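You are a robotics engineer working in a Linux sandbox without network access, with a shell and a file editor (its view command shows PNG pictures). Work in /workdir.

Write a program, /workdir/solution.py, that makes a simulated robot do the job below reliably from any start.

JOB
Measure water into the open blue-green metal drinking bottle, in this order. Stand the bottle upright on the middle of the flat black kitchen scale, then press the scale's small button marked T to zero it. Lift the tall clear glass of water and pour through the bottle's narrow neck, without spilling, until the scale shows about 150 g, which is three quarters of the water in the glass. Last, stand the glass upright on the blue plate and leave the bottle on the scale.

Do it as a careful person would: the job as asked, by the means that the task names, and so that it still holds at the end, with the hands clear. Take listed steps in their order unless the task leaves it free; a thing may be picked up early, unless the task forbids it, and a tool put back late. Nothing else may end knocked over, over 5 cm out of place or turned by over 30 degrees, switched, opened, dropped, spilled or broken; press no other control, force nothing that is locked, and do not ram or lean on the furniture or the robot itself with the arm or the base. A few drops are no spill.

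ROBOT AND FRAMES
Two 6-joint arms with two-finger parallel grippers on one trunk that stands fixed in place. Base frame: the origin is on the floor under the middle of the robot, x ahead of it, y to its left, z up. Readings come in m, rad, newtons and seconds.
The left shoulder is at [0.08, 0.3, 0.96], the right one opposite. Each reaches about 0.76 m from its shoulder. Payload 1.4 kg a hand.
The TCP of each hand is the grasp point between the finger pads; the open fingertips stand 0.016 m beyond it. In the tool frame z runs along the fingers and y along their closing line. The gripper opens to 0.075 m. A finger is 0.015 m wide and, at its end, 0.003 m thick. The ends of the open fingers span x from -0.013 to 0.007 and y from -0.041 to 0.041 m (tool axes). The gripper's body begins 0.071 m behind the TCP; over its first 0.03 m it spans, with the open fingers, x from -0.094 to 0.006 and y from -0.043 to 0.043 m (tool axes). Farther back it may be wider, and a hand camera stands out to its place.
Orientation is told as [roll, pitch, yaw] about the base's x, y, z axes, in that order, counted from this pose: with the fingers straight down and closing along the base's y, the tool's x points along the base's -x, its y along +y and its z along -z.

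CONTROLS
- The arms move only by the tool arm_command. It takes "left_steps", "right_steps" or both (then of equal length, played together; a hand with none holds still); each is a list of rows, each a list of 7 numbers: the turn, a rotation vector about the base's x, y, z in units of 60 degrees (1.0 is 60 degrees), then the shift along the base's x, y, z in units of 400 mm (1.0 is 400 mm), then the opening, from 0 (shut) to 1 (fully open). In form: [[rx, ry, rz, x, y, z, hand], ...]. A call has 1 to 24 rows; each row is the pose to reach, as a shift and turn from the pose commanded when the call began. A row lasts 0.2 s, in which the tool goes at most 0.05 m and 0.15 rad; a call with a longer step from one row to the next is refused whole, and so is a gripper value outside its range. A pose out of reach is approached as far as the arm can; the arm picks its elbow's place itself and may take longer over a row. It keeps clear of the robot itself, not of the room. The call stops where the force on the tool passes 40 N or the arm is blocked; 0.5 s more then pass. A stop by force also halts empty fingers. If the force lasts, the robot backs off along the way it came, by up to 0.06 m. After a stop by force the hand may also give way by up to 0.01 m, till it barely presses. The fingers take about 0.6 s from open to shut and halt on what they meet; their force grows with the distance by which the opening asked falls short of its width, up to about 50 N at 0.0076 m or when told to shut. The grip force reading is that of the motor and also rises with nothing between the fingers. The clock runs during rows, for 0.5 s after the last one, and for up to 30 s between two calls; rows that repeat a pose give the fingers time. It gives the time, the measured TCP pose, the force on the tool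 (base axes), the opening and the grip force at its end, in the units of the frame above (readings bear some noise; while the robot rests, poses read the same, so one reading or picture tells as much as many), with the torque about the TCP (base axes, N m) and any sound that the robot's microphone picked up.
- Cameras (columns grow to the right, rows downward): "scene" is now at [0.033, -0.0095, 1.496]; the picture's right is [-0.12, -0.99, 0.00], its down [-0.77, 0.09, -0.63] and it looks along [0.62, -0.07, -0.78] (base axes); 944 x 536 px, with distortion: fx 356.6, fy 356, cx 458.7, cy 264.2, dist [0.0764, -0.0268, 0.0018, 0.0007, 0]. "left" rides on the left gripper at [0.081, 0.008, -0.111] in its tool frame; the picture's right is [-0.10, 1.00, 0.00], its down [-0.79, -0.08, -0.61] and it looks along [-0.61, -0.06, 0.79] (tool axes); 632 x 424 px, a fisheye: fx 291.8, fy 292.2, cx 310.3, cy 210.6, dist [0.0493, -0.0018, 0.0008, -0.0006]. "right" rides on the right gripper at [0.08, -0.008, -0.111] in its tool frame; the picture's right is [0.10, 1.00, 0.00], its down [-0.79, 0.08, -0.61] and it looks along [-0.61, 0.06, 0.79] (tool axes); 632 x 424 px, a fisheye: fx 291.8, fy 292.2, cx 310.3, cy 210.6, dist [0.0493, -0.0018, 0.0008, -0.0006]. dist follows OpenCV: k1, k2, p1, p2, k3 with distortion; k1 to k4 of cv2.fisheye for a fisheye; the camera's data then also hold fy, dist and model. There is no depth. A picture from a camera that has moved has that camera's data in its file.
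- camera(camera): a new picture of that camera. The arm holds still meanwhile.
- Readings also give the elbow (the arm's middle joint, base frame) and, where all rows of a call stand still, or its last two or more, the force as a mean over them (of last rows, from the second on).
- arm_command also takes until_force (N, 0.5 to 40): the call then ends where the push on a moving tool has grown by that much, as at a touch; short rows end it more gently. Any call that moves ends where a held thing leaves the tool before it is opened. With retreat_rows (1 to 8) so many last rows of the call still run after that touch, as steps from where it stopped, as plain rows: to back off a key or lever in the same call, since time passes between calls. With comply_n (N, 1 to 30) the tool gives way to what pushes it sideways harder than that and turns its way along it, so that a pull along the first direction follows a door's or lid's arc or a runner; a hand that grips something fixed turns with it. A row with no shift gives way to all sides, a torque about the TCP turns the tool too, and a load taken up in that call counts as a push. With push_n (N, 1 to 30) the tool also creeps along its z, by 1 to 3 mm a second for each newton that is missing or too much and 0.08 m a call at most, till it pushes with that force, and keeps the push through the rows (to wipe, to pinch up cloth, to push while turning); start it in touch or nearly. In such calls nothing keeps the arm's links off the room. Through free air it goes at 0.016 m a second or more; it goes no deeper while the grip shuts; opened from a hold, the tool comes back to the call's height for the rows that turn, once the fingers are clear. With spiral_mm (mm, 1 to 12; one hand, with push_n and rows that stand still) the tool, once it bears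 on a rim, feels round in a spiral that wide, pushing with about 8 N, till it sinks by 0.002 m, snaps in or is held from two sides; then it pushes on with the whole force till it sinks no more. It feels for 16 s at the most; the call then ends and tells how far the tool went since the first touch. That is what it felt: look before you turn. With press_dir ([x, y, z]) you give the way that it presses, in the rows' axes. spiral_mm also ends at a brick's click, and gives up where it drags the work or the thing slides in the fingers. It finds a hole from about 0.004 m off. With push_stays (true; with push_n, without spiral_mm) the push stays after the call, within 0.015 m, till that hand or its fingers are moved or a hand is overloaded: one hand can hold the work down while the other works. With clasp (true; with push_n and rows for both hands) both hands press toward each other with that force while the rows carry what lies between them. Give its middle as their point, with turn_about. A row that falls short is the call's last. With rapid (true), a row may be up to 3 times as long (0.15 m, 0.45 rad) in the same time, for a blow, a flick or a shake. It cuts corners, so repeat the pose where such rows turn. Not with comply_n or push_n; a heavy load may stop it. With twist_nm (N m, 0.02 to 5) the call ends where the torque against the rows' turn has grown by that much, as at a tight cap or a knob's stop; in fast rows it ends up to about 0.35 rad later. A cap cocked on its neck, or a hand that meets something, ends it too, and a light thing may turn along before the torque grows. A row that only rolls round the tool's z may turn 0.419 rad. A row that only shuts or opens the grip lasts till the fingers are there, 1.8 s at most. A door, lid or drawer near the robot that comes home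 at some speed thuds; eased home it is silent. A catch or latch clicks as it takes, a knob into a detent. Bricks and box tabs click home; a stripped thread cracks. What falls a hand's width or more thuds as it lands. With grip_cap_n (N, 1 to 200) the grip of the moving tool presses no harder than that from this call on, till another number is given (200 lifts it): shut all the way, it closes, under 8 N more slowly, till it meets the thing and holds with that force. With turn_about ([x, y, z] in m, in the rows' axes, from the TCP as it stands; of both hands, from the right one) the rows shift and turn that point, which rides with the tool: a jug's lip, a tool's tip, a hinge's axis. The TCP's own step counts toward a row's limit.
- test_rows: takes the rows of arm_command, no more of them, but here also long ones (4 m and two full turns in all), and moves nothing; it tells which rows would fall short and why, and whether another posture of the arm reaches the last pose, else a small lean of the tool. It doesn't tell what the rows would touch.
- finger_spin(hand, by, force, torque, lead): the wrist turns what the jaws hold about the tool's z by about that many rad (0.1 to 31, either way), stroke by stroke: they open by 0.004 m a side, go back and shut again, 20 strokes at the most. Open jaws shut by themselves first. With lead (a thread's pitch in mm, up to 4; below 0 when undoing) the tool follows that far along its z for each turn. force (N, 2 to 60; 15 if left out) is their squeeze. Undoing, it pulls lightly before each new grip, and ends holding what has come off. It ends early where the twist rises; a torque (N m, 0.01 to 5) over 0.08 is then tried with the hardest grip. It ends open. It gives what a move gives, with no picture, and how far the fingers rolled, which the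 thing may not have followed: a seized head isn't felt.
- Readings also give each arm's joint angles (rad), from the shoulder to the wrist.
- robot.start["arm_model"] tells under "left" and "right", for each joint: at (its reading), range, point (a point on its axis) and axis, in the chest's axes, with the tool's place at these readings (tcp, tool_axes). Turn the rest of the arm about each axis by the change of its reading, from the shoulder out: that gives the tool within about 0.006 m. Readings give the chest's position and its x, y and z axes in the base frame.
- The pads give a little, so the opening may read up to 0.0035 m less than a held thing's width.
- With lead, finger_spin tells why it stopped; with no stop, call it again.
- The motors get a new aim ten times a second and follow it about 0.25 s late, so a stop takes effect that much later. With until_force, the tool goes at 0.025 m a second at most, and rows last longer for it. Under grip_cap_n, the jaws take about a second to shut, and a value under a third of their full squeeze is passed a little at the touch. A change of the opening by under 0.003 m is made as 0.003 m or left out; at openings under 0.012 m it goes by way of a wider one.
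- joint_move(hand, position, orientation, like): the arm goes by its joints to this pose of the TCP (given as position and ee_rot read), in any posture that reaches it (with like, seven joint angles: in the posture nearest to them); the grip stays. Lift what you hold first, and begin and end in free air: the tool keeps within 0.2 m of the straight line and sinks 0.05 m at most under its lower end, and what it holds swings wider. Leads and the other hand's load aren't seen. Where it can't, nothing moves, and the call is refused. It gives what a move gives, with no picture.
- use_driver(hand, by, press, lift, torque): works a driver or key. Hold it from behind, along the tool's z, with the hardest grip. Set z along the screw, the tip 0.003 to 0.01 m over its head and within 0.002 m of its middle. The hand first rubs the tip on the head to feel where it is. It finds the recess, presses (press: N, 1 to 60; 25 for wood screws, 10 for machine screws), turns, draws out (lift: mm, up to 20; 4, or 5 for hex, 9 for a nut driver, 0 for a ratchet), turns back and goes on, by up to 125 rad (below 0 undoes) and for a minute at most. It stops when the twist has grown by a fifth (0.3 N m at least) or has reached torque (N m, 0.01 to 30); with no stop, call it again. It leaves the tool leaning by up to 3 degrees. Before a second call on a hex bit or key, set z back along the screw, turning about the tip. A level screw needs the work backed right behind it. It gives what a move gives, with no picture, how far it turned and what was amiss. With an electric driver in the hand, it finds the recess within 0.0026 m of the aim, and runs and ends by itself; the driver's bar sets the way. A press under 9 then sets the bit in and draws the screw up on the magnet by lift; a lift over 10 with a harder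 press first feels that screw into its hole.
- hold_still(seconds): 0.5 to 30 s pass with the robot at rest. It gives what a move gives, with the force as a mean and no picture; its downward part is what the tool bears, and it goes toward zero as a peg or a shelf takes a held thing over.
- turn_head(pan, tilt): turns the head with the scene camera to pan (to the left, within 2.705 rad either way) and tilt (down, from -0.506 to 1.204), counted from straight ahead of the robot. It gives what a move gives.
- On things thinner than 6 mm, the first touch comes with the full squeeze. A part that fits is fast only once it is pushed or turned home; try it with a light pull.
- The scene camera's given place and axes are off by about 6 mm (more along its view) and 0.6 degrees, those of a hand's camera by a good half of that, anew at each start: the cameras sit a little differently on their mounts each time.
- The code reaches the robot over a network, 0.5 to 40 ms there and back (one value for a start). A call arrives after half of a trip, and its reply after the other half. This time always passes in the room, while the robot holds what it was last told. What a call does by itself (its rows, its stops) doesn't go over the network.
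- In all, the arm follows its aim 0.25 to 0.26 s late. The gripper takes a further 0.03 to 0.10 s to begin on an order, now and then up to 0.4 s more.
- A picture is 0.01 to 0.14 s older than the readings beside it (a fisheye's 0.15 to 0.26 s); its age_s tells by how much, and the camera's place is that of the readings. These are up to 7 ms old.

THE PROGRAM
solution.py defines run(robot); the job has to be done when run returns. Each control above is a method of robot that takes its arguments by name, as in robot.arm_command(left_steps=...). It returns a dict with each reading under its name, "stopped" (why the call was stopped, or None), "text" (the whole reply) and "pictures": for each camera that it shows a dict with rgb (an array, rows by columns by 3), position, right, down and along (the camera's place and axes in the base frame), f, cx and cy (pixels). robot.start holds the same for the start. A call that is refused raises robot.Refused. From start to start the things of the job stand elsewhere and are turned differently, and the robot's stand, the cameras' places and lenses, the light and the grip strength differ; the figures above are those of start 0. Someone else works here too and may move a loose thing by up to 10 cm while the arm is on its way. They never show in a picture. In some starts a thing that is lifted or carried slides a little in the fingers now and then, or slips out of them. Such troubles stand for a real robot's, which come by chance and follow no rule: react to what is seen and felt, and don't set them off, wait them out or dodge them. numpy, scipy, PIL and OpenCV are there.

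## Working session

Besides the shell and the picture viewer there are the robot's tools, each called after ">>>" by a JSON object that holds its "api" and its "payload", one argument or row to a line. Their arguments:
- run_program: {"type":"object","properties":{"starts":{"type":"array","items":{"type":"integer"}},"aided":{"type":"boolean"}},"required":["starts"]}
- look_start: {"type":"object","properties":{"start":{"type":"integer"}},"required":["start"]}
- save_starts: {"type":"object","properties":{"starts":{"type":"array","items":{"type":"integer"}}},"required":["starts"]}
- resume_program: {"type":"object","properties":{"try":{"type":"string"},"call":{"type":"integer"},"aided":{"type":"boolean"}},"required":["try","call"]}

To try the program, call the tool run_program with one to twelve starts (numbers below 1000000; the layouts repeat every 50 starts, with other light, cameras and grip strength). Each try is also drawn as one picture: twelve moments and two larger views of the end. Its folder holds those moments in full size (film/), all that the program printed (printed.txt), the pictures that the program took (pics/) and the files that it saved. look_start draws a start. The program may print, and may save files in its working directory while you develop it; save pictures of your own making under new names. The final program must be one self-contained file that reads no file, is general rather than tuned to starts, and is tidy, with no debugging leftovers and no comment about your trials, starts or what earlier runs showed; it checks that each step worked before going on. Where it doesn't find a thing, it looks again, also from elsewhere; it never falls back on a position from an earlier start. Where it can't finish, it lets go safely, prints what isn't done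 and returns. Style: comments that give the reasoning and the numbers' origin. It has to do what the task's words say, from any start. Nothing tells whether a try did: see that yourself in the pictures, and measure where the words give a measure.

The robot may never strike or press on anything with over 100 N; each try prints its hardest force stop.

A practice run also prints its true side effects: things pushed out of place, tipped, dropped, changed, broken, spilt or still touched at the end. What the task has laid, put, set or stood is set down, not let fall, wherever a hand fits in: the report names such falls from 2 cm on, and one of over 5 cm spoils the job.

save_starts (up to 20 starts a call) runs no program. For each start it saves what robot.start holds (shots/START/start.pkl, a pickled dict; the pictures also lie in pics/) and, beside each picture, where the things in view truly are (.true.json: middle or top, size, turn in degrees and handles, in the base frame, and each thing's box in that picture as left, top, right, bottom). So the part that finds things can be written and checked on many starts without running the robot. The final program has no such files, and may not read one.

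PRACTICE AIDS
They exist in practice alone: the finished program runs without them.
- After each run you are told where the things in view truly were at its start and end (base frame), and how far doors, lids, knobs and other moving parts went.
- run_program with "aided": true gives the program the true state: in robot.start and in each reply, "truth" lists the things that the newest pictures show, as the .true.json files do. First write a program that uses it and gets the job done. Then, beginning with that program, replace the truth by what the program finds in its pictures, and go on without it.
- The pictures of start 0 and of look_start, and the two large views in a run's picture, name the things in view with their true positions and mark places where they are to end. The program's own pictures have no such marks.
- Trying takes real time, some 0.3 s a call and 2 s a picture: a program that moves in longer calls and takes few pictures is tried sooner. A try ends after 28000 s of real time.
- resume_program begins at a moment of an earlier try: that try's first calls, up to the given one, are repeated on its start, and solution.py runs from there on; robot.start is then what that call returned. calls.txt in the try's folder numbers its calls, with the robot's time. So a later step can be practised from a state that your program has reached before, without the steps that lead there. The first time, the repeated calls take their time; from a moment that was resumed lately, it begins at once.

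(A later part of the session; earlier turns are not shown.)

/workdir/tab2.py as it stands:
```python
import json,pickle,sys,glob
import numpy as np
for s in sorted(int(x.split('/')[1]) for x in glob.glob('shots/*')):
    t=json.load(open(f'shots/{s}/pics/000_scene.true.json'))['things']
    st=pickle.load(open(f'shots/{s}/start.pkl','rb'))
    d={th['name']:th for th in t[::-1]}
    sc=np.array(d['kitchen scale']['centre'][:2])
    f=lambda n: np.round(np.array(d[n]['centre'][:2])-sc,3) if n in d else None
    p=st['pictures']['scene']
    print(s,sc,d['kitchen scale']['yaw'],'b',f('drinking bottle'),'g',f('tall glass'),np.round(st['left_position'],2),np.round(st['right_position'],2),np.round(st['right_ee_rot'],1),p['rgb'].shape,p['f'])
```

View /workdir/pics/m.png

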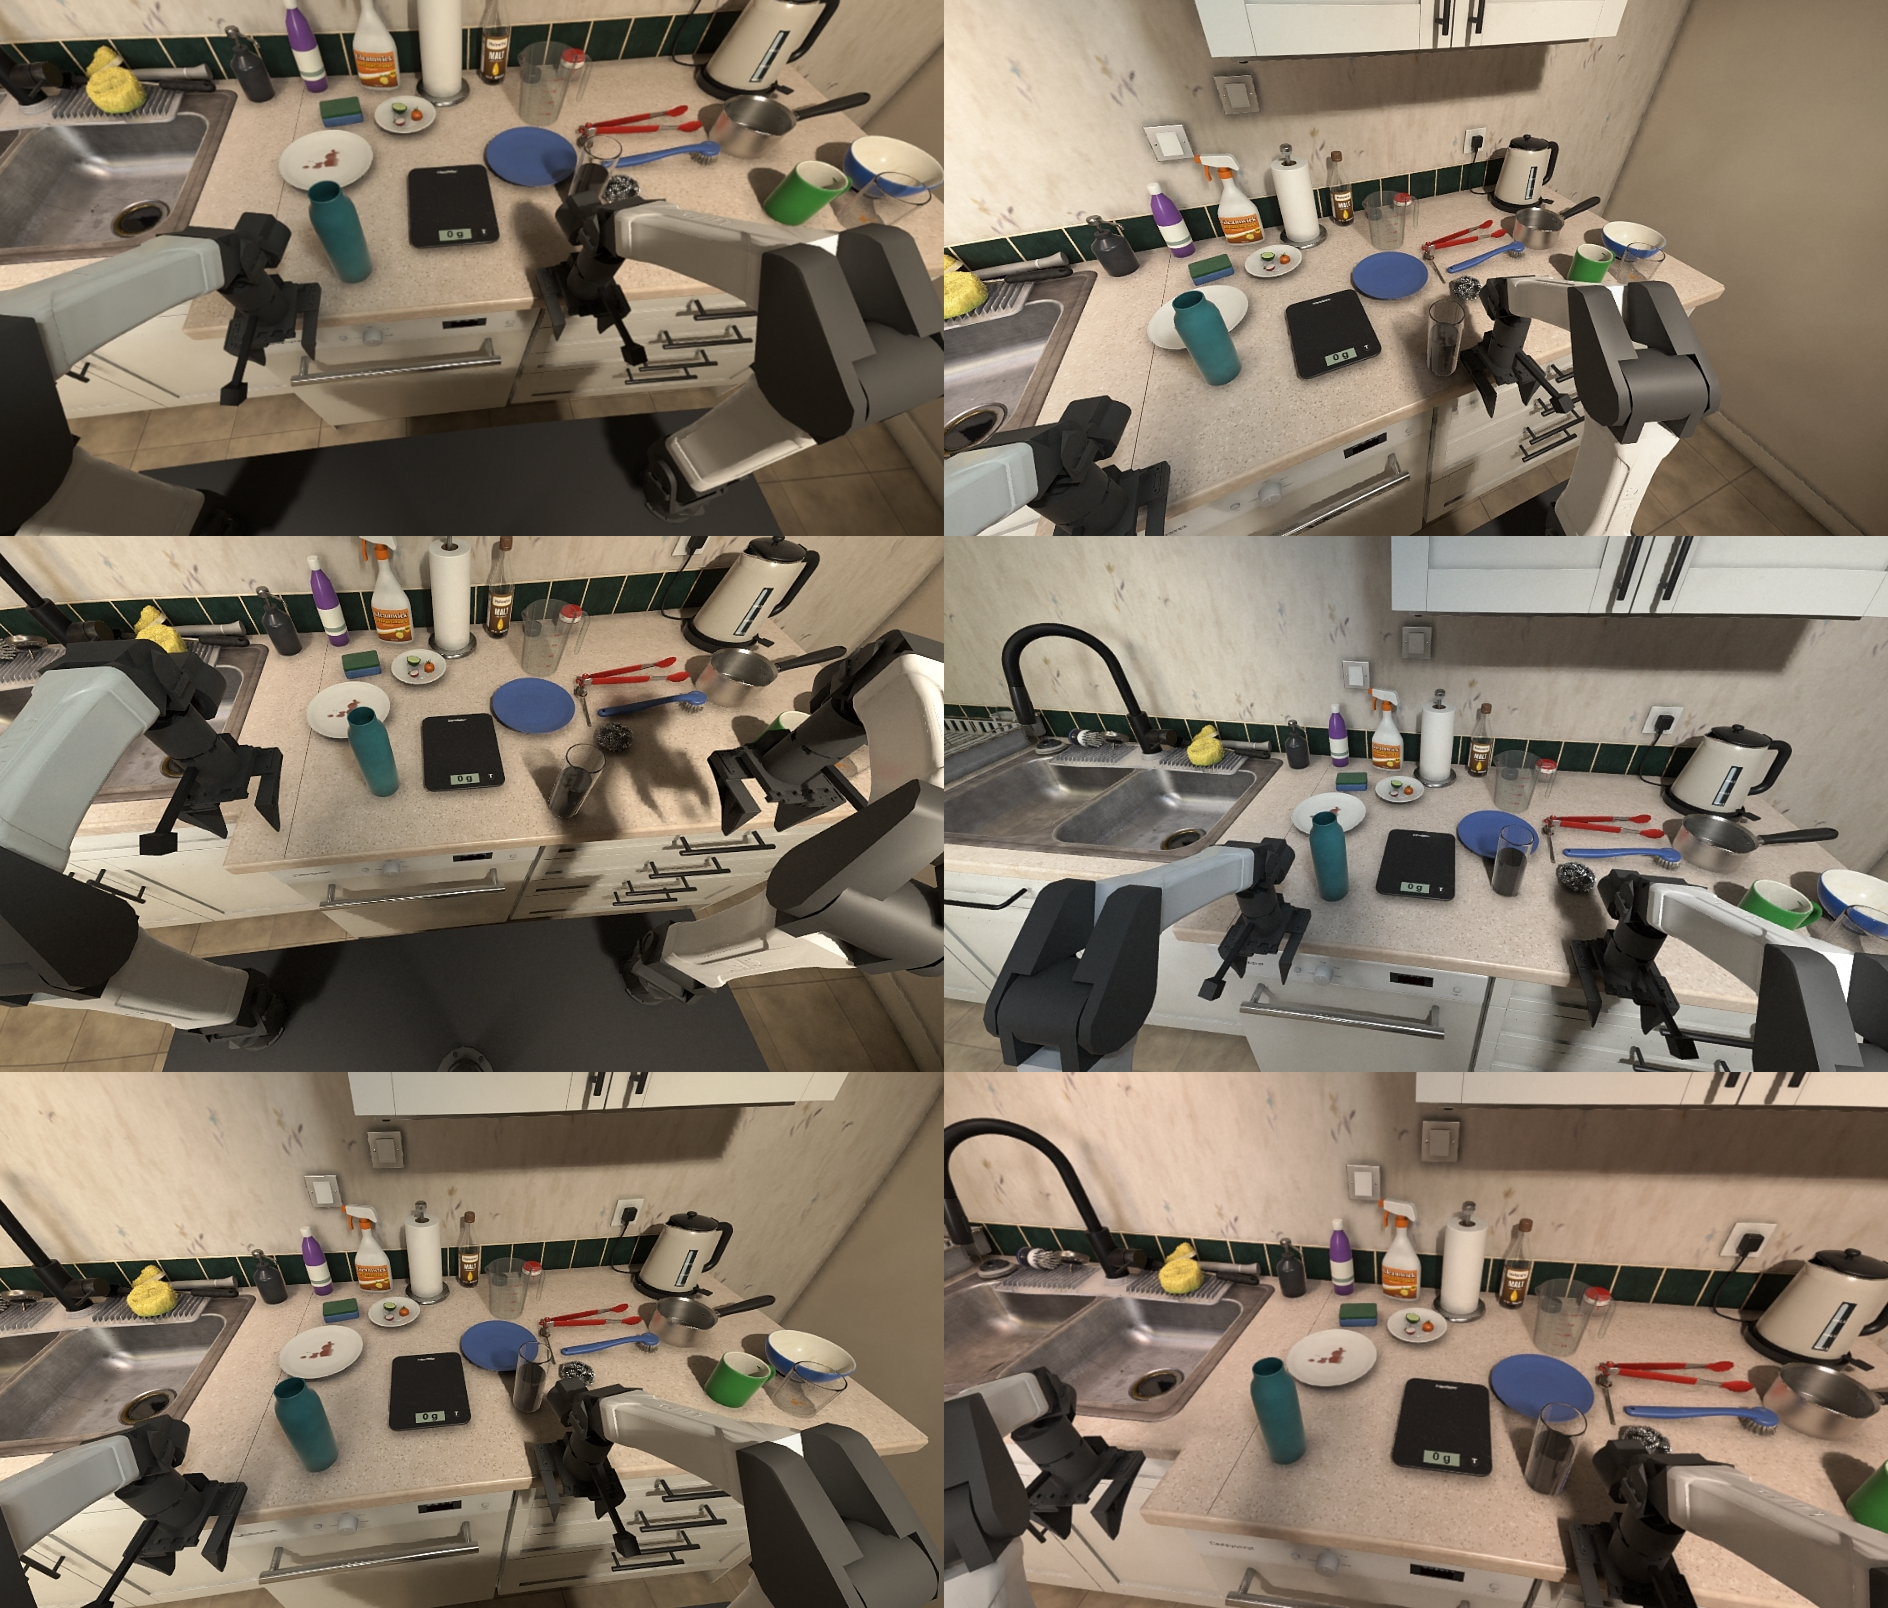

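```bash
cd /workdir; sed -i "s/    sc=np.array(d\['kitchen scale'\]/    if 'kitchen scale' not in d: print(s,'no scale');continue\n    sc=np.array(d['kitchen scale']/" tab2.py; python3 tab2.py | tail -10
python3 -c "
import cv2,numpy as np,json
o=[]
for s in (14,27,23,21):
    im=cv2.imread(f'shots/{s}/pics/000_scene.png')
    t={x['name']:x for x in json.load(open(f'shots/{s}/pics/000_scene.true.json'))['things']}
    b=t['kitchen scale']['box'];cx=(b[0]+b[2])//2;cy=(b[1]+b[3])//2
    o.append(cv2.resize(im[cy-100:cy+100,cx-200:cx+200],None,fx=2.4,fy=2.4,interpolation=cv2.INTER_CUBIC))
cv2.imwrite('pics/m.png',np.vstack([np.hstack(o[:2]),np.hstack(o[2:])]))
"
python3 -c "
import pickle
for s in (1,6,20):
  st=pickle.load(open(f'shots/{s}/start.pkl','rb'))
  for c,p in st['pictures'].items(): print(c,{a:(b.shape if a=='rgb' else b) for a,b in p.items() if a in('position','f','cx','cy','dist','rgb')})
"
```

```text
30 no scale
31 [0.53 0.  ] -90.0 b [-0.118  0.226] g [-0.031 -0.192] [0.31 0.38 1.03] [ 0.24 -0.46  1.03] [-0. -0. -0.] (536, 944, 3) 384.6
32 [ 0.68 -0.05] -90.0 b [-0.127  0.251] g [-0.122 -0.177] [0.4  0.3  0.89] [ 0.4  -0.3   0.89] [-0. -0.  0.] (536, 944, 3) 428.0
33 [0.53 0.  ] -90.0 b [0.004 0.17 ] g [-0.176 -0.19 ] [0.31 0.3  1.03] [ 0.24 -0.47  1.03] [-0. -0.  0.] (536, 944, 3) 399.3
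34 [ 0.58 -0.05] -90.0 b [-0.048  0.248] g [-0.117 -0.237] [0.3  0.24 0.88] [ 0.3  -0.25  0.88] [-0. -0.  0.] (536, 944, 3) 336.7
35 [0.58 0.  ] -90.0 b [-0.027  0.272] g [-0.189 -0.189] [0.3  0.25 0.88] [ 0.29 -0.38  0.88] [-0. -0. -0.] (536, 944, 3) 373.8
36 [0.53 0.  ] -90.0 b [-0.027  0.261] g [-0.038 -0.262] [0.31 0.3  1.03] [ 0.24 -0.46  1.03] [-0.  0. -0.] (536, 944, 3) 408.4
37 [0.68 0.05] -90.0 b [-0.097  0.146] g [-0.15  -0.192] [0.4  0.3  0.89] [ 0.4  -0.3   0.89] [-0.  0.  0.] (536, 944, 3) 349.5
38 [ 0.58 -0.05] -90.0 b [-0.091  0.173] g [-0.14  -0.161] [0.3  0.25 0.88] [ 0.29 -0.38  0.88] [-0. -0.  0.] (536, 944, 3) 377.0
39 [ 0.53 -0.05] -90.0 b [-0.095  0.173] g [-0.175 -0.111] [0.31 0.3  1.03] [ 0.24 -0.46  1.03] [-0.  0. -0.] (536, 944, 3) 364.2
scene {'position': array([ 0.0294, -0.0076,  1.4912]), 'f': 386.0, 'cx': 458.7, 'cy': 264.2, 'dist': array([ 0.0764, -0.0268,  0.0018,  0.0007,  0.    ]), 'rgb': (536, 944, 3)}
right {'position': array([ 0.2186, -0.2546,  0.9958]), 'f': 291.8, 'cx': 310.3, 'cy': 210.6, 'dist': array([ 0.0493, -0.0018,  0.0008, -0.0006]), 'rgb': (424, 632, 3)}
left {'position': array([0.2181, 0.2534, 0.9989]), 'f': 291.8, 'cx': 310.3, 'cy': 210.6, 'dist': array([ 0.0493, -0.0018,  0.0008, -0.0006]), 'rgb': (424, 632, 3)}
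scene {'position': array([ 0.0266, -0.007 ,  1.4879]), 'f': 332.1, 'cx': 458.7, 'cy': 264.2, 'dist': array([ 0.0764, -0.0268,  0.0018,  0.0007,  0.    ]), 'rgb': (536, 944, 3)}
right {'position': array([ 0.1555, -0.4694,  1.1451]), 'f': 291.8, 'cx': 310.3, 'cy': 210.6, 'dist': array([ 0.0493, -0.0018,  0.0008, -0.0006]), 'rgb': (424, 632, 3)}
left {'position': array([0.2255, 0.3089, 1.1436]), 'f': 291.8, 'cx': 310.3, 'cy': 210.6, 'dist': array([ 0.0493, -0.0018,  0.0008, -0.0006]), 'rgb': (424, 632, 3)}
scene {'position': array([0.0466, 0.0126, 1.5222]), 'f': 341.2, 'cx': 458.7, 'cy': 264.2, 'dist': array([ 0.0764, -0.0268,  0.0018,  0.0007,  0.    ]), 'rgb': (536, 944, 3)}
right {'position': array([ 0.3177, -0.3093,  0.9962]), 'f': 291.8, 'cx': 310.3, 'cy': 210.6, 'dist': array([ 0.0493, -0.0018,  0.0008, -0.0006]), 'rgb': (424, 632, 3)}
left {'position': array([0.2257, 0.3083, 0.9965]), 'f': 291.8, 'cx': 310.3, 'cy': 210.6, 'dist': array([ 0.0493, -0.0018,  0.0008, -0.0006]), 'rgb': (424, 632, 3)}
```

View /workdir/pics/m.png

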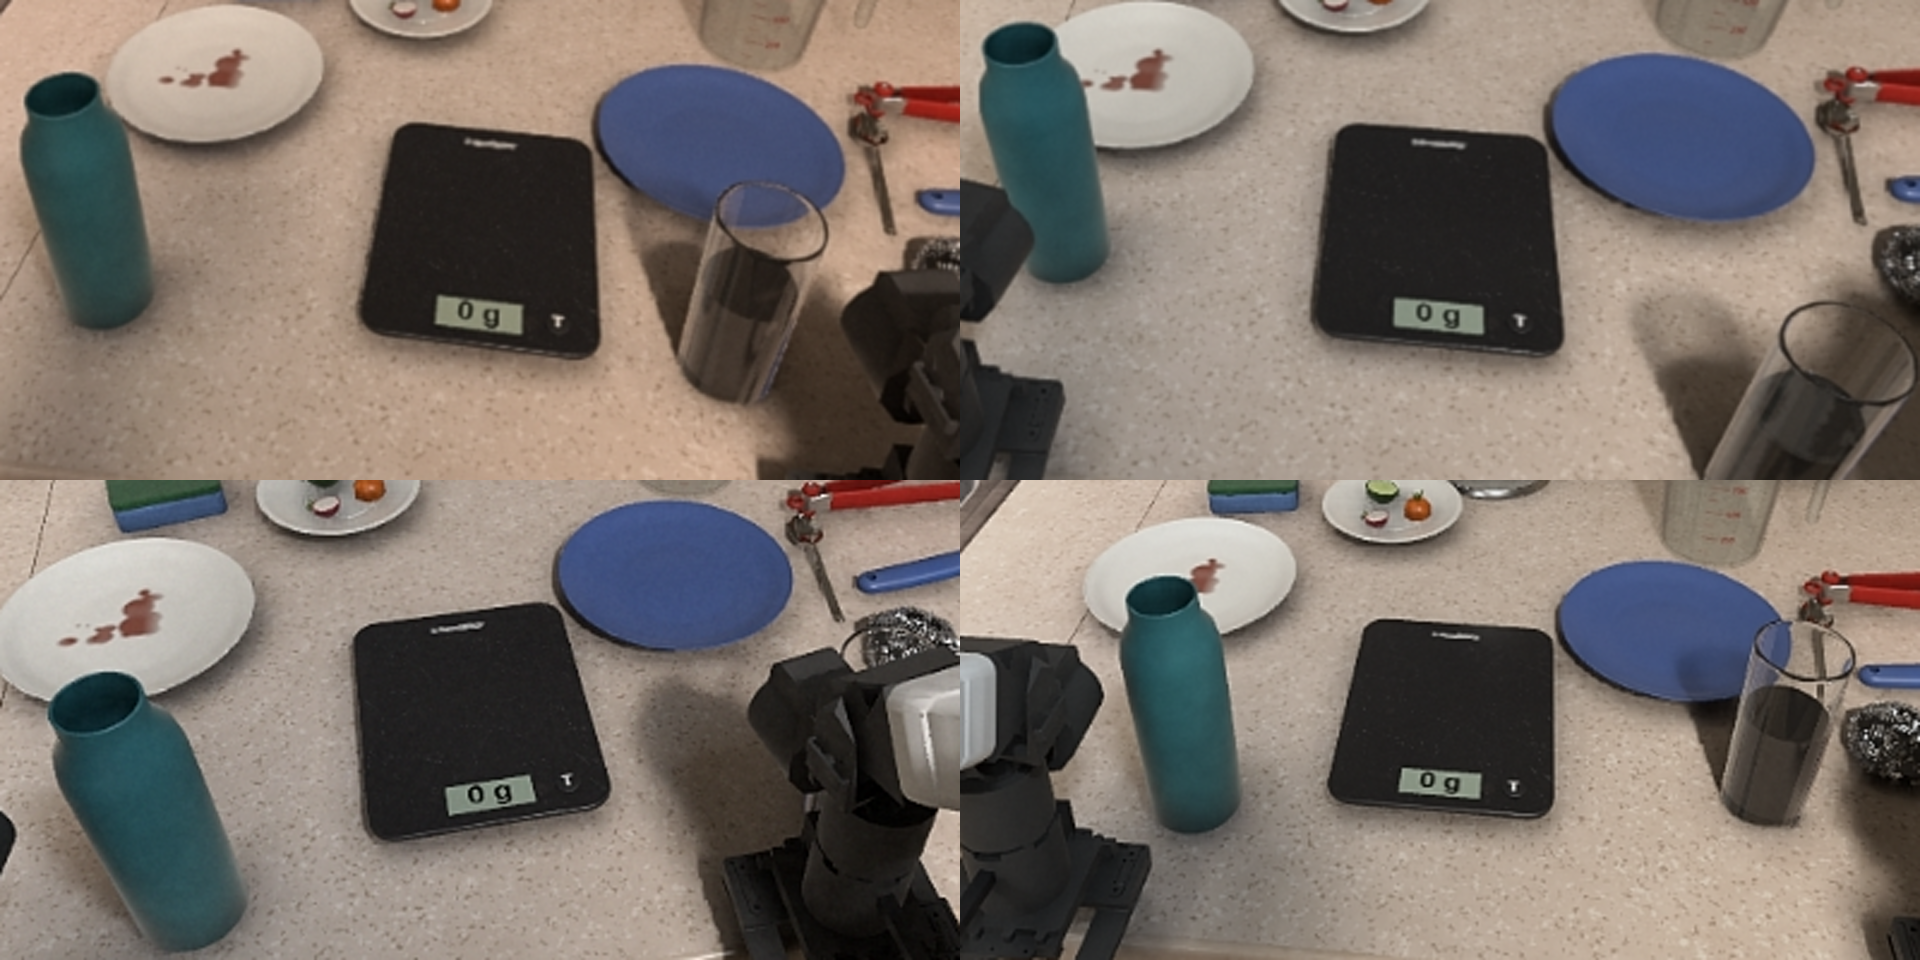

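```bash
cd /workdir; mkdir -p dev; cat > dev/kin.py <<'E'
import numpy as np, pickle
from scipy.spatial.transform import Rotation as Rot
R0=np.diag([-1.,1,-1])
def rv(v): return Rot.from_rotvec(v).as_matrix()
def logr(R): return Rot.from_matrix(R).as_rotvec()
def att(yaw,down,roll=0):
    return Rot.from_euler('ZYX',[yaw,down,roll]).as_matrix()@np.array([[0,0,1.],[0,1,0],[-1,0,0]])
class Kin:
    def __init__(s,m,chest):
        s.q0=np.array(m['at']);s.rng=np.array(m['range']);s.pt=np.array(m['point'])+chest;s.ax=np.array(m['axis'])
        s.tcp=np.array(m['tcp'])+chest;s.R=np.array(m['tool_axes']).T
    def fk(s,q):
        R=np.eye(3);t=np.zeros(3);P=[];A=[]
        for i in range(7):
            P.append(R@s.pt[i]+t);A.append(R@s.ax[i])
            Ri=rv(s.ax[i]*(q[i]-s.q0[i]));t=t+R@(s.pt[i]-Ri@s.pt[i]);R=R@Ri
        return R@s.tcp+t,R@s.R,np.array(P),np.array(A)
    def ik(s,p,R,q=None):
        q=(s.q0 if q is None else q).copy()
        for it in range(60):
            pp,RR,P,A=s.fk(q)
            e=np.r_[p-pp,0.3*logr(R@RR.T)]
            if np.linalg.norm(e)<1e-4:break
            J=np.vstack([np.cross(A,pp-P).T,0.3*A.T])
            d=J.T@np.linalg.solve(J@J.T+1e-4*np.eye(6),e)
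            d*=min(1,0.4/np.abs(d).max())
            q=np.clip(q+d,s.rng[:,0],s.rng[:,1])
        m=np.minimum(q-s.rng[:,0],s.rng[:,1]-q);m[2]=9
        return q,np.linalg.norm(e),m
if __name__=='__main__':
    st=pickle.load(open('shots/0/start.pkl','rb'))
    K={h:Kin(st['arm_model'][h],np.array(st['chest position'])) for h in('left','right')}
    k=K['right']
    np.set_printoptions(precision=2,suppress=True,linewidth=200)
    print(np.linalg.norm(k.pt[3]-k.pt[1]),np.linalg.norm(k.pt[4]-k.pt[3]),k.pt[5]-k.pt[4],k.tcp-k.pt[4])
    for z in (0.99,1.05,1.10,1.15):
      print('z',z)
      for dn in (0,10,20,30,45,60,75):
        ok=[r for r in np.arange(0.15,0.82,0.01) if (lambda o:o[1]<1e-3 and o[2].min()>0.05)(k.ik(np.array([0.06+r,-0.3,z]),att(0,np.radians(dn))))]
        print(dn,np.round([min(ok),max(ok)],2))
E
python3 dev/kin.py
```

```text
0.26403583090179256 0.2522116769699611 [ 0.04 -0.   -0.07] [-0.04 -0.   -0.24]
z 0.99
0 [0.33 0.77]
10 [0.23 0.75]
20 [0.19 0.72]
30 [0.15 0.68]
45 [0.15 0.62]
60 [0.15 0.54]
75 [0.15 0.47]
z 1.05
0 [0.23 0.75]
10 [0.19 0.73]
20 [0.15 0.7 ]
30 [0.15 0.66]
45 [0.15 0.58]
60 [0.15 0.5 ]
75 [0.15 0.39]
z 1.1
0 [0.2  0.74]
10 [0.15 0.71]
20 [0.15 0.67]
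30 [0.15 0.62]
45 [0.15 0.54]
60 [0.15 0.45]Traceback (most recent call last):
  File "/workdir/dev/kin.py", line 40, in <module>
    print(dn,np.round([min(ok),max(ok)],2))
                       ~~~^^^^
ValueError: min() iterable argument is empty
```

```bash
cd /workdir; cat > solution.py <<'E'
import sys,os,pickle,time
sys.path.insert(0,'/workdir/dev')
import numpy as np
from kin import *
np.set_printoptions(precision=4,suppress=True,linewidth=200)
LOG=[]
class Arm:
    def __init__(s,robot,hand):
        s.r=robot;s.h=hand;s.last=robot.start;s.open=1.0
        s.cp,s.cR=s.pose()
    def pose(s):
        return np.array(s.last[s.h+'_position']),Rot.from_euler('xyz',s.last[s.h+'_ee_rot']).as_matrix()@R0
    def by(s,dp,dr,step=0.03,**kw):
        n=int(max(1,np.ceil(np.linalg.norm(dp)/step),np.ceil(np.linalg.norm(dr)/0.12)))
        rows=[list(dr*(i/n)/np.radians(60))+list(dp*(i/n)/0.4)+[s.open] for i in range(1,n+1)]
        t=time.time()
        s.last=s.r.arm_command(**{s.h+'_steps':rows},**kw)
        s.cp=s.cp+dp;s.cR=rv(dr)@s.cR
        p,R=s.pose()
        print(s.h,'n',n,'t',s.last['clock'],'p',p,'meas-cmd',(p-s.cp)*1000,np.degrees(logr(R@s.cR.T)),s.last['stopped'],s.last[s.h+'_contact_force'],list(s.last['pictures']),round(time.time()-t,2))
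    def to(s,p,R,**kw):
        s.by(p-s.cp,logr(R@s.cR.T),**kw)
def run(robot):
    print(os.getcwd(),dir(robot))
    T={t['name']:t for t in robot.start['truth']} if isinstance(robot.start['truth'],list) else robot.start['truth']
    print(T.keys())
    L=Arm(robot,'left');Rr=Arm(robot,'right')
    def pic(c):
        r=robot.camera(camera=c);LOG.append(r);return r
    for a,sg in((L,1),(Rr,-1)):
        a.to(np.array([0.26,sg*0.36,1.05]),a.cR)
        a.to(np.array([0.26,sg*0.40,1.08]),att(sg*0.45,np.radians(25)))
    print(a.last['text'])
    r=pic('scene');print(r['text'])
    for a,sg,n,h in((L,1,'drinking bottle',0.12),(Rr,-1,'tall glass',0.10)):
        c=np.array(T[n]['centre']);c[2]=0.91+h
        az=np.arctan2(c[1]-sg*0.3,c[0]-0.06);u=np.array([np.cos(az),np.sin(az),0])
        a.to(c-0.16*u+[0,0,0.04],att(az,np.radians(35)));pic(a.h)
        a.to(c-0.12*u,att(az,np.radians(25)));pic(a.h)
        a.to(c-0.065*u,att(az,np.radians(10)));pic(a.h)
        for d in ([0,0.002,0],[0,0.002,0],[0,0.002,0],[0,0.002,0],[0,-0.002,0],[0,-0.002,0],[0,-0.002,0],[0,-0.002,0],[0,0,0.003],[0,0,0.003],[0,0,0.003],[0,0,-0.003],[0,0,-0.003],[0,0,-0.003]):
            a.by(np.array(d),np.zeros(3))
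    pic('scene')
    pickle.dump(LOG,open('log.pkl','wb'))
E
```

```text
(no output)
```

>>> {"api": "run_program", "payload": {
  "starts": [0],
  "aided": true
}}

```text
start 0: the program ran to its end; ended at 39 s after 46 calls; force stops 0; side effects: none; picture: runs/003_start0/film.png
truly, at the start (base frame, m): drinking bottle middle [0.598, 0.198, 1.007], turned -147.0 degrees; kitchen scale pan top [0.698, 0.05, 0.928], turned -90.0 degrees; kitchen scale tare button middle [0.594, -0.005, 0.929], slid to -0.0 (shut 0.0, open 0.002); tall glass middle [0.583, -0.177, 0.985], turned -112.0 degrees; side plate middle [0.805, -0.14, 0.92], turned -90.0 degrees; dishwasher power button middle [0.477, 0.288, 0.771], slid to -0.0 (shut 0.0, open 0.002); dishwasher program dial middle [0.468, 0.228, 0.777], turned to 0.0 degrees (shut 0.0, open 240.0); steel scourer middle [0.68, -0.3, 0.926]; dishwasher start button middle [0.477, -0.052, 0.771], slid to -0.0 (shut 0.0, open 0.002); mug middle [0.6, -0.618, 0.957], turned -90.0 degrees; top drawer middle [0.686, -0.51, 0.778], slid to 0.0 (shut 0.0, open 0.475); kitchen scale middle [0.68, 0.05, 0.919], turned -90.0 degrees; dish brush middle [0.77, -0.42, 0.93], turned -90.0 degrees; teaspoon middle [0.8, -0.27, 0.917], turned -5.0 degrees; second drawer middle [0.686, -0.51, 0.634], slid to 0.0 (shut 0.0, open 0.475); side plate middle [0.835, 0.31, 0.92], turned -90.0 degrees
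truly, at the end (base frame, m): drinking bottle middle [0.598, 0.198, 1.007], turned -147.0 degrees; kitchen scale pan top [0.698, 0.05, 0.928], turned -90.0 degrees; kitchen scale tare button middle [0.594, -0.005, 0.929], slid to -0.0 (shut 0.0, open 0.002); tall glass middle [0.583, -0.177, 0.985], turned -112.0 degrees; side plate middle [0.805, -0.14, 0.92], turned -90.0 degrees; steel scourer middle [0.68, -0.3, 0.926]; kitchen scale middle [0.68, 0.05, 0.919], turned -90.0 degrees; dishwasher program dial middle [0.468, 0.228, 0.777], turned to 0.0 degrees (shut 0.0, open 240.0); dishwasher power button middle [0.477, 0.288, 0.771], slid to -0.0 (shut 0.0, open 0.002); dishwasher start button middle [0.477, -0.052, 0.771], slid to -0.0 (shut 0.0, open 0.002); teaspoon middle [0.8, -0.27, 0.917], turned -5.0 degrees; side plate middle [0.835, 0.31, 0.92], turned -90.0 degrees; dish brush middle [0.77, -0.42, 0.93], turned -90.0 degrees; top drawer middle [0.686, -0.51, 0.778], slid to 0.0 (shut 0.0, open 0.475); radish top middle [0.963, 0.151, 0.923], turned -119.0 degrees; mug middle [0.6, -0.618, 0.957], turned -90.0 degrees
truly, parts that move: kitchen scale tare button slides from 0 (shut) to 2 (open) mm: -0 at the start, -0 to -0 on the way, -0 at the end; dishwasher power button slides from 0 (shut) to 2 (open) mm: -0 at the start, -0 to -0 on the way, -0 at the end; dishwasher program dial turns from 0 (shut) to 240 (open) degrees: 0 at the start, 0 to 0 on the way, 0 at the end; dishwasher start button slides from 0 (shut) to 2 (open) mm: -0 at the start, -0 to -0 on the way, -0 at the end; top drawer slides from 0 (shut) to 475 (open) mm: 0 at the start, 0 to 0 on the way, 0 at the end; second drawer slides from 0 (shut) to 475 (open) mm: 0 at the start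, 0 to 0 on the way, 0 at the end
 0.49
left n 1 t 24.6 p [0.5446 0.2062 1.0214] meas-cmd [10.4624 -3.9077 -8.6   ] [-0.0668 -0.4969 -0.3252] None [0.7, -0.7, 1.7] [] 0.55
right n 9 t 26.9 p [ 0.4343 -0.2115  1.0341] meas-cmd [  7.0507   2.1297 -15.9   ] [ 0.0266  0.1784 -0.5356] None [-3.1, -2.1, -2.9] [] 1.76
right n 2 t 27.8 p [ 0.4772 -0.2012  1.0013] meas-cmd [11.013   3.2723 -8.7   ] [ 0.1054 -0.2424 -0.3535] None [-0.9, -0.8, 3.0] [] 0.84
right n 3 t 29.0 p [ 0.53   -0.1875  1.0008] meas-cmd [10.2737  4.3808 -9.2   ] [ 0.1348 -0.365  -0.0606] None [1.5, -0.8, 1.2] [] 1.08
right n 1 t 29.7 p [ 0.5303 -0.1864  0.9998] meas-cmd [ 10.5737   3.4808 -10.2   ] [ 0.1281 -0.2489 -0.005 ] None [1.6, 0.2, 3.0] [] 0.76
right n 1 t 30.4 p [ 0.5299 -0.184   0.9999] meas-cmd [ 10.1737   3.8808 -10.1   ] [ 0.0846 -0.3178  0.0001] None [-0.8, -0.8, 0.9] [] 0.62
right n 1 t 31.1 p [ 0.5294 -0.1823  0.9995] meas-cmd [  9.6737   3.5808 -10.5   ] [ 0.0567 -0.3243  0.0599] None [-2.0, -1.2, 0.7] [] 0.62
right n 1 t 31.8 p [ 0.5289 -0.1804  0.9984] meas-cmd [  9.1737   3.4808 -11.6   ] [-0.0307 -0.1686  0.0642] None [-1.5, -1.1, 0.8] [] 0.59
right n 1 t 32.5 p [ 0.5293 -0.1816  0.9985] meas-cmd [  9.5737   4.2808 -11.5   ] [-0.0308 -0.1686  0.0069] None [-1.2, -0.9, 0.7] [] 0.68
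right n 1 t 33.3 p [ 0.5297 -0.1827  0.9985] meas-cmd [  9.9737   5.1808 -11.5   ] [-0.0175 -0.2242 -0.1077] None [-0.7, 0.1, 1.0] [] 1.11
right n 1 t 34.0 p [ 0.5299 -0.184   0.9985] meas-cmd [ 10.1737   5.8808 -11.5   ] [ 0.0108 -0.2174 -0.1676] None [-0.6, 1.2, 0.6] [] 0.63
right n 1 t 34.7 p [ 0.5304 -0.1866  0.9986] meas-cmd [ 10.6737   5.2808 -11.4   ] [ 0.0486 -0.2085 -0.2283] None [-0.4, 0.8, 1.9] [] 0.74
right n 1 t 35.4 p [ 0.5303 -0.1869  0.9985] meas-cmd [ 10.5737   4.9808 -14.5   ] [ 0.0419 -0.0924 -0.1154] None [-0.6, 0.5, -0.7] [] 0.76
right n 1 t 36.1 p [ 0.5297 -0.187   0.9966] meas-cmd [  9.9737   4.8808 -19.4   ] [-0.0747  0.4099 -0.1155] None [0.5, 0.7, -2.0] [] 0.61
right n 1 t 36.8 p [ 0.5294 -0.1872  0.9973] meas-cmd [  9.6737   4.6808 -21.7   ] [-0.1135  0.5773 -0.1155] None [-1.8, 0.5, -2.9] [] 0.59
right n 1 t 37.6 p [ 0.5294 -0.1872  0.997 ] meas-cmd [  9.6737   4.6808 -19.    ] [-0.1135  0.5773 -0.1155] None [0.2, 0.5, -0.3] [] 0.63
right n 1 t 38.3 p [ 0.53   -0.1869  0.9987] meas-cmd [ 10.2737   4.9808 -14.3   ] [-0.0229  0.1867 -0.1155] None [0.6, 0.0, -0.1] [] 1.16
right n 1 t 39.0 p [ 0.5307 -0.1869  1.0004] meas-cmd [10.9737  4.9808 -9.6   ] [ 0.1063 -0.3716 -0.2299] None [-2.4, 1.0, 1.3] [] 0.61
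```

```bash
cd /workdir; ls runs/003_start0 runs/003_start0/*/; head -48 runs/003_start0/printed.txt | cut -c1-400; head -5 runs/003_start0/calls.txt
cat > dev/mont.py <<'E'
import sys,cv2,numpy as np
def mont(ims,cols,out='/workdir/pics/m.png',scale=1):
    ims=[cv2.imread(i) if isinstance(i,str) else i for i in ims]
    h=max(i.shape[0] for i in ims);w=max(i.shape[1] for i in ims)
    rows=(len(ims)+cols-1)//cols
    M=np.zeros((rows*h,cols*w,3),np.uint8)
    for k,i in enumerate(ims): M[k//cols*h:k//cols*h+i.shape[0],k%cols*w:k%cols*w+i.shape[1]]=i
    if scale!=1: M=cv2.resize(M,None,fx=scale,fy=scale,interpolation=cv2.INTER_AREA if scale<1 else cv2.INTER_CUBIC)
    cv2.imwrite(out,M)
if __name__=='__main__': mont(sys.argv[3:],int(sys.argv[1]),scale=float(sys.argv[2]))
E
python3 dev/mont.py 3 1 $(ls runs/003_start0/pics/*{left,right}.png | grep -v 000_)
```

```text
runs/003_start0:
calls.txt
film
film.png
log.pkl
pics
printed.txt
solution.py

runs/003_start0/film/:
00_0s.png
01_5s.png
02_10s.png
03_10s.png
04_15s.png
05_20s.png
06_27s.png
07_33s.png
08_38s.png
09_38s.png
10_39s.png
11_39s.png

runs/003_start0/pics/:
000_left.json
000_left.png
000_right.json
000_right.png
000_scene.json
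000_scene.png
006_scene.json
006_scene.png
008_left.json
008_left.png
010_left.json
010_left.png
012_left.json
012_left.png
031_right.json
031_right.png
033_right.json
033_right.png
035_right.json
035_right.png
052_scene.json
052_scene.png
/workdir/runs/003_start0 ['Refused', '__class__', '__delattr__', '__dict__', '__dir__', '__doc__', '__eq__', '__firstlineno__', '__format__', '__ge__', '__getattr__', '__getattribute__', '__getstate__', '__gt__', '__hash__', '__init__', '__init_subclass__', '__le__', '__lt__', '__module__', '__ne__', '__new__', '__reduce__', '__reduce_ex__', '__repr__', '__setattr__', '__sizeof__', '__static_attri
dict_keys(['drinking bottle', 'kitchen scale pan', 'kitchen scale tare button', 'tall glass', 'side plate', 'dishwasher power button', 'dishwasher program dial', 'steel scourer', 'dishwasher start button', 'mug', 'top drawer', 'kitchen scale', 'dish brush', 'teaspoon', 'second drawer'])
left n 8 t 2.2 p [0.2706 0.3561 1.0338] meas-cmd [ 10.6  -3.9 -16.2] [0.2278 0.688  0.0007] None [0.1, -0.7, -1.3] [] 1.83
left n 11 t 5.1 p [0.269  0.3953 1.0689] meas-cmd [  9.   -4.7 -11.1] [ 0.0541  0.0553 -0.3026] None [-0.4, 1.9, 3.4] [] 2.24
right n 8 t 7.2 p [ 0.2712 -0.3553  1.0327] meas-cmd [ 11.2   4.7 -17.3] [-0.1712  0.6877 -0.1148] None [-0.1, 0.5, -2.7] [] 2.04
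right n 11 t 9.9 p [ 0.2707 -0.3945  1.0677] meas-cmd [ 10.7   5.5 -12.3] [0.0168 0.1483 0.5838] None [1.0, 1.9, 3.4] [] 1.7
clock: 9.9
left_position: [0.2692, 0.3957, 1.068]
left_ee_rot: [0.003, -1.132, 0.442]
left_contact_force: [0.3, 1.0, 1.8]
left_moment: [0.0, 0.08, -0.05]
left_opening: 0.0749
left_grip_force: 0.1
left_joint angles: [-0.405, -0.979, 0.0, 2.372, 0.618, 1.607, 0.016]
left_elbow: [-0.123, 0.221, 1.107]
right_position: [0.2707, -0.3945, 1.0677]
right_ee_rot: [-0.002, -1.132, -0.438]
right_contact_force: [1.0, 1.9, 3.4]
right_moment: [0.05, 0.13, -0.01]
right_opening: 0.0749
right_grip_force: 0.1
right_joint angles: [-0.396, -0.976, 0.0, 2.372, 0.614, 1.611, 0.017]
right_elbow: [-0.123, -0.2231, 1.108]
right joints allow a turn about the tool's z of: [2.094, -2.269]
chest position: [0.0, -0.0001, 0.96]
chest axes: [[1.0, 0.0, 0.0], [0.0, 1.0, 0.0], [0.0, 0.0, 1.0]]
head pan, tilt: [-0.119, 0.892]
taken
left n 9 t 12.3 p [0.4495 0.2262 1.0567] meas-cmd [  8.6997  -1.6037 -13.3   ] [-0.1813 -0.262   0.4632] None [-5.4, 0.9, -4.2] [] 1.79
left n 2 t 13.4 p [0.4889 0.2177 1.021 ] meas-cmd [ 8.7998 -2.6527 -9.    ] [-0.1117 -0.5932  0.1356] None [2.4, 0.0, 2.0] [] 0.81
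left n 3 t 14.6 p [0.544  0.2074 1.0231] meas-cmd [ 9.8624 -2.7077 -6.9   ] [-0.06   -0.6731  0.2445] None [0.0, 0.0, 2.6] [] 0.78
left n 1 t 15.3 p [0.5441 0.2085 1.0229] meas-cmd [ 9.9624 -3.6077 -7.1   ] [-0.0539 -0.7329  0.0711] None [-0.7, -0.5, 2.2] [] 0.5
left n 1 t 16.0 p [0.544  0.2088 1.0229] meas-cmd [ 9.8624 -5.3077 -7.1   ] [-0.1093 -0.7221 -0.096 ] None [-0.5, 0.2, 2.5] [] 0.86
left n 1 t 16.7 p [0.5444 0.211  1.0229] meas-cmd [10.2624 -5.1077 -7.1   ] [-0.1251 -0.6607  0.021 ] None [-0.5, -0.8, 2.0] [] 0.5
left n 1 t 17.4 p [0.5446 0.2124 1.0227] meas-cmd [10.4624 -5.7077 -7.3   ] [-0.1423 -0.5992 -0.0338] None [-0.4, -1.1, 1.8] [] 0.48
left n 1 t 18.1 p [0.5445 0.212  1.0226] meas-cmd [10.3624 -4.1077 -7.4   ] [-0.1423 -0.5992 -0.0338] None [0.3, -0.2, 2.2] [] 0.5
left n 1 t 18.9 p [0.5442 0.2103 1.0226] meas-cmd [10.0624 -3.8077 -7.4   ] [-0.1619 -0.5954 -0.2613] None [-1.7, 1.1, 2.3] [] 0.51
left n 1 t 19.6 p [0.5439 0.2091 1.0224] meas-cmd [ 9.7624 -3.0077 -7.6   ] [-0.134  -0.6007 -0.2065] None [0.9, 0.8, 1.5] [] 0.53
left n 1 t 20.3 p [0.5441 0.2065 1.0198] meas-cmd [  9.9624  -3.6077 -10.2   ] [-0.0525 -0.3246 -0.2663] None [-0.5, 0.8, 1.5] [] 0.47
left n 1 t 21.0 p [0.5438 0.206  1.0199] meas-cmd [  9.6624  -4.1077 -13.1   ] [-0.0117 -0.2158 -0.268 ] None [0.3, -0.2, -0.6] [] 1.0
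left n 1 t 21.7 p [0.5432 0.206  1.0185] meas-cmd [  9.0624  -4.1077 -17.5   ] [ 0.075   0.1759 -0.2117] None [-0.8, 1.5, -1.3] [] 0.52
left n 1 t 22.4 p [0.5434 0.206  1.0188] meas-cmd [  9.2624  -4.1077 -20.2   ] [ 0.119   0.4009 -0.2118] None [0.0, 0.2, -2.1] [] 0.49
left n 1 t 23.1 p [0.5434 0.2061 1.0187] meas-cmd [  9.2624  -4.0077 -17.3   ] [ 0.119   0.4009 -0.2118] None [1.3, -0.1, -1.0] [] 0.49
left n 1 t 23.9 p [0.544  0.2063 1.0203] meas-cmd [  9.8624  -3.8077 -12.7   ] [ 0.0322  0.0091 -0.3253] None [-0.4, 0.3, 1.2] [] 0.49
left n 1 t 24.6 p [0.5446 0.2062 1.0214] meas-cmd [10.4624 -3.9077 -8.6   ] [-0.0668 -0.4969 -0.3252] None [0.7, -0.7, 1.7] [] 0.55
right n 9 t 26.9 p [ 0.4343 -0.2115  1.0341] meas-cmd [  7.0507   2.1297 -15.9   ] [ 0.0266  0.1784 -0.5356] None [-3.1, -2.1, -2.9] [] 1.76
right n 2 t 27.8 p [ 0.4772 -0.2012  1.0013] meas-cmd [11.013   3.2723 -8.7   ] [ 0.1054 -0.2424 -0.3535] None [-0.9, -0.8, 3.0] [] 0.84
right n 3 t 29.0 p [ 0.53   -0.1875  1.0008] meas-cmd [10.2737  4.3808 -9.2   ] [ 0.1348 -0.365  -0.0606] None [1.5, -0.8, 1.2] [] 1.08
1 2.2 s arm_command
2 5.1 s arm_command
3 7.2 s arm_command
4 9.9 s arm_command
5 9.9 s camera
```

View /workdir/pics/m.png

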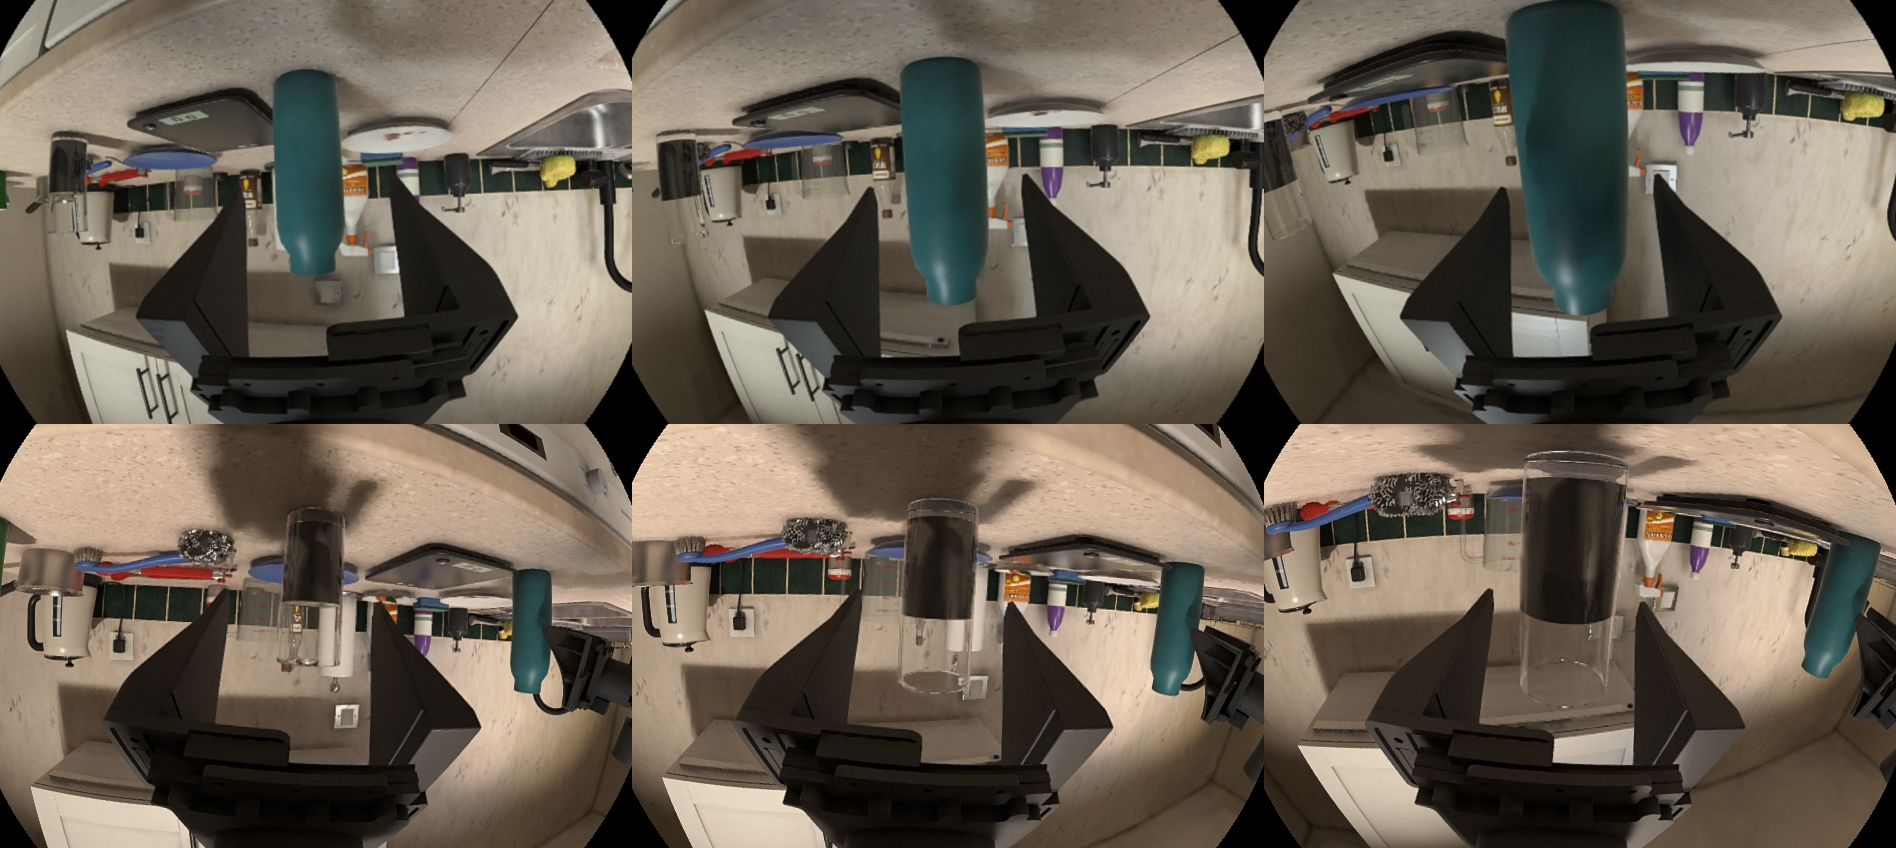

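```bash
cd /workdir; python3 dev/mont.py 2 1 runs/003_start0/pics/006_scene.png runs/003_start0/pics/052_scene.png runs/003_start0/film/07_33s.png runs/003_start0/film/11_39s.png; python3 -c "
import cv2;print(cv2.imread('runs/003_start0/film.png').shape,cv2.imread('runs/003_start0/film/11_39s.png').shape)
import pickle
L=pickle.load(open('runs/003_start0/log.pkl','rb'));print(L[0].keys(),L[1]['truth'][:2])"
```

```text
(1000, 1280, 3) (400, 640, 3)
dict_keys(['stopped', 'text', 'taken', 'truth', 'pictures']) [{'name': 'drinking bottle', 'centre': [0.598, 0.198, 1.007], 'size': [0.068, 0.067, 0.195], 'yaw': -147.0, 'tilt': 0, 'foot_top_z': [0.91, 1.105]}, {'name': 'kitchen scale pan', 'top': [0.698, 0.05, 0.928], 'size': [0.146, 0.14], 'yaw': -90.0}]
```

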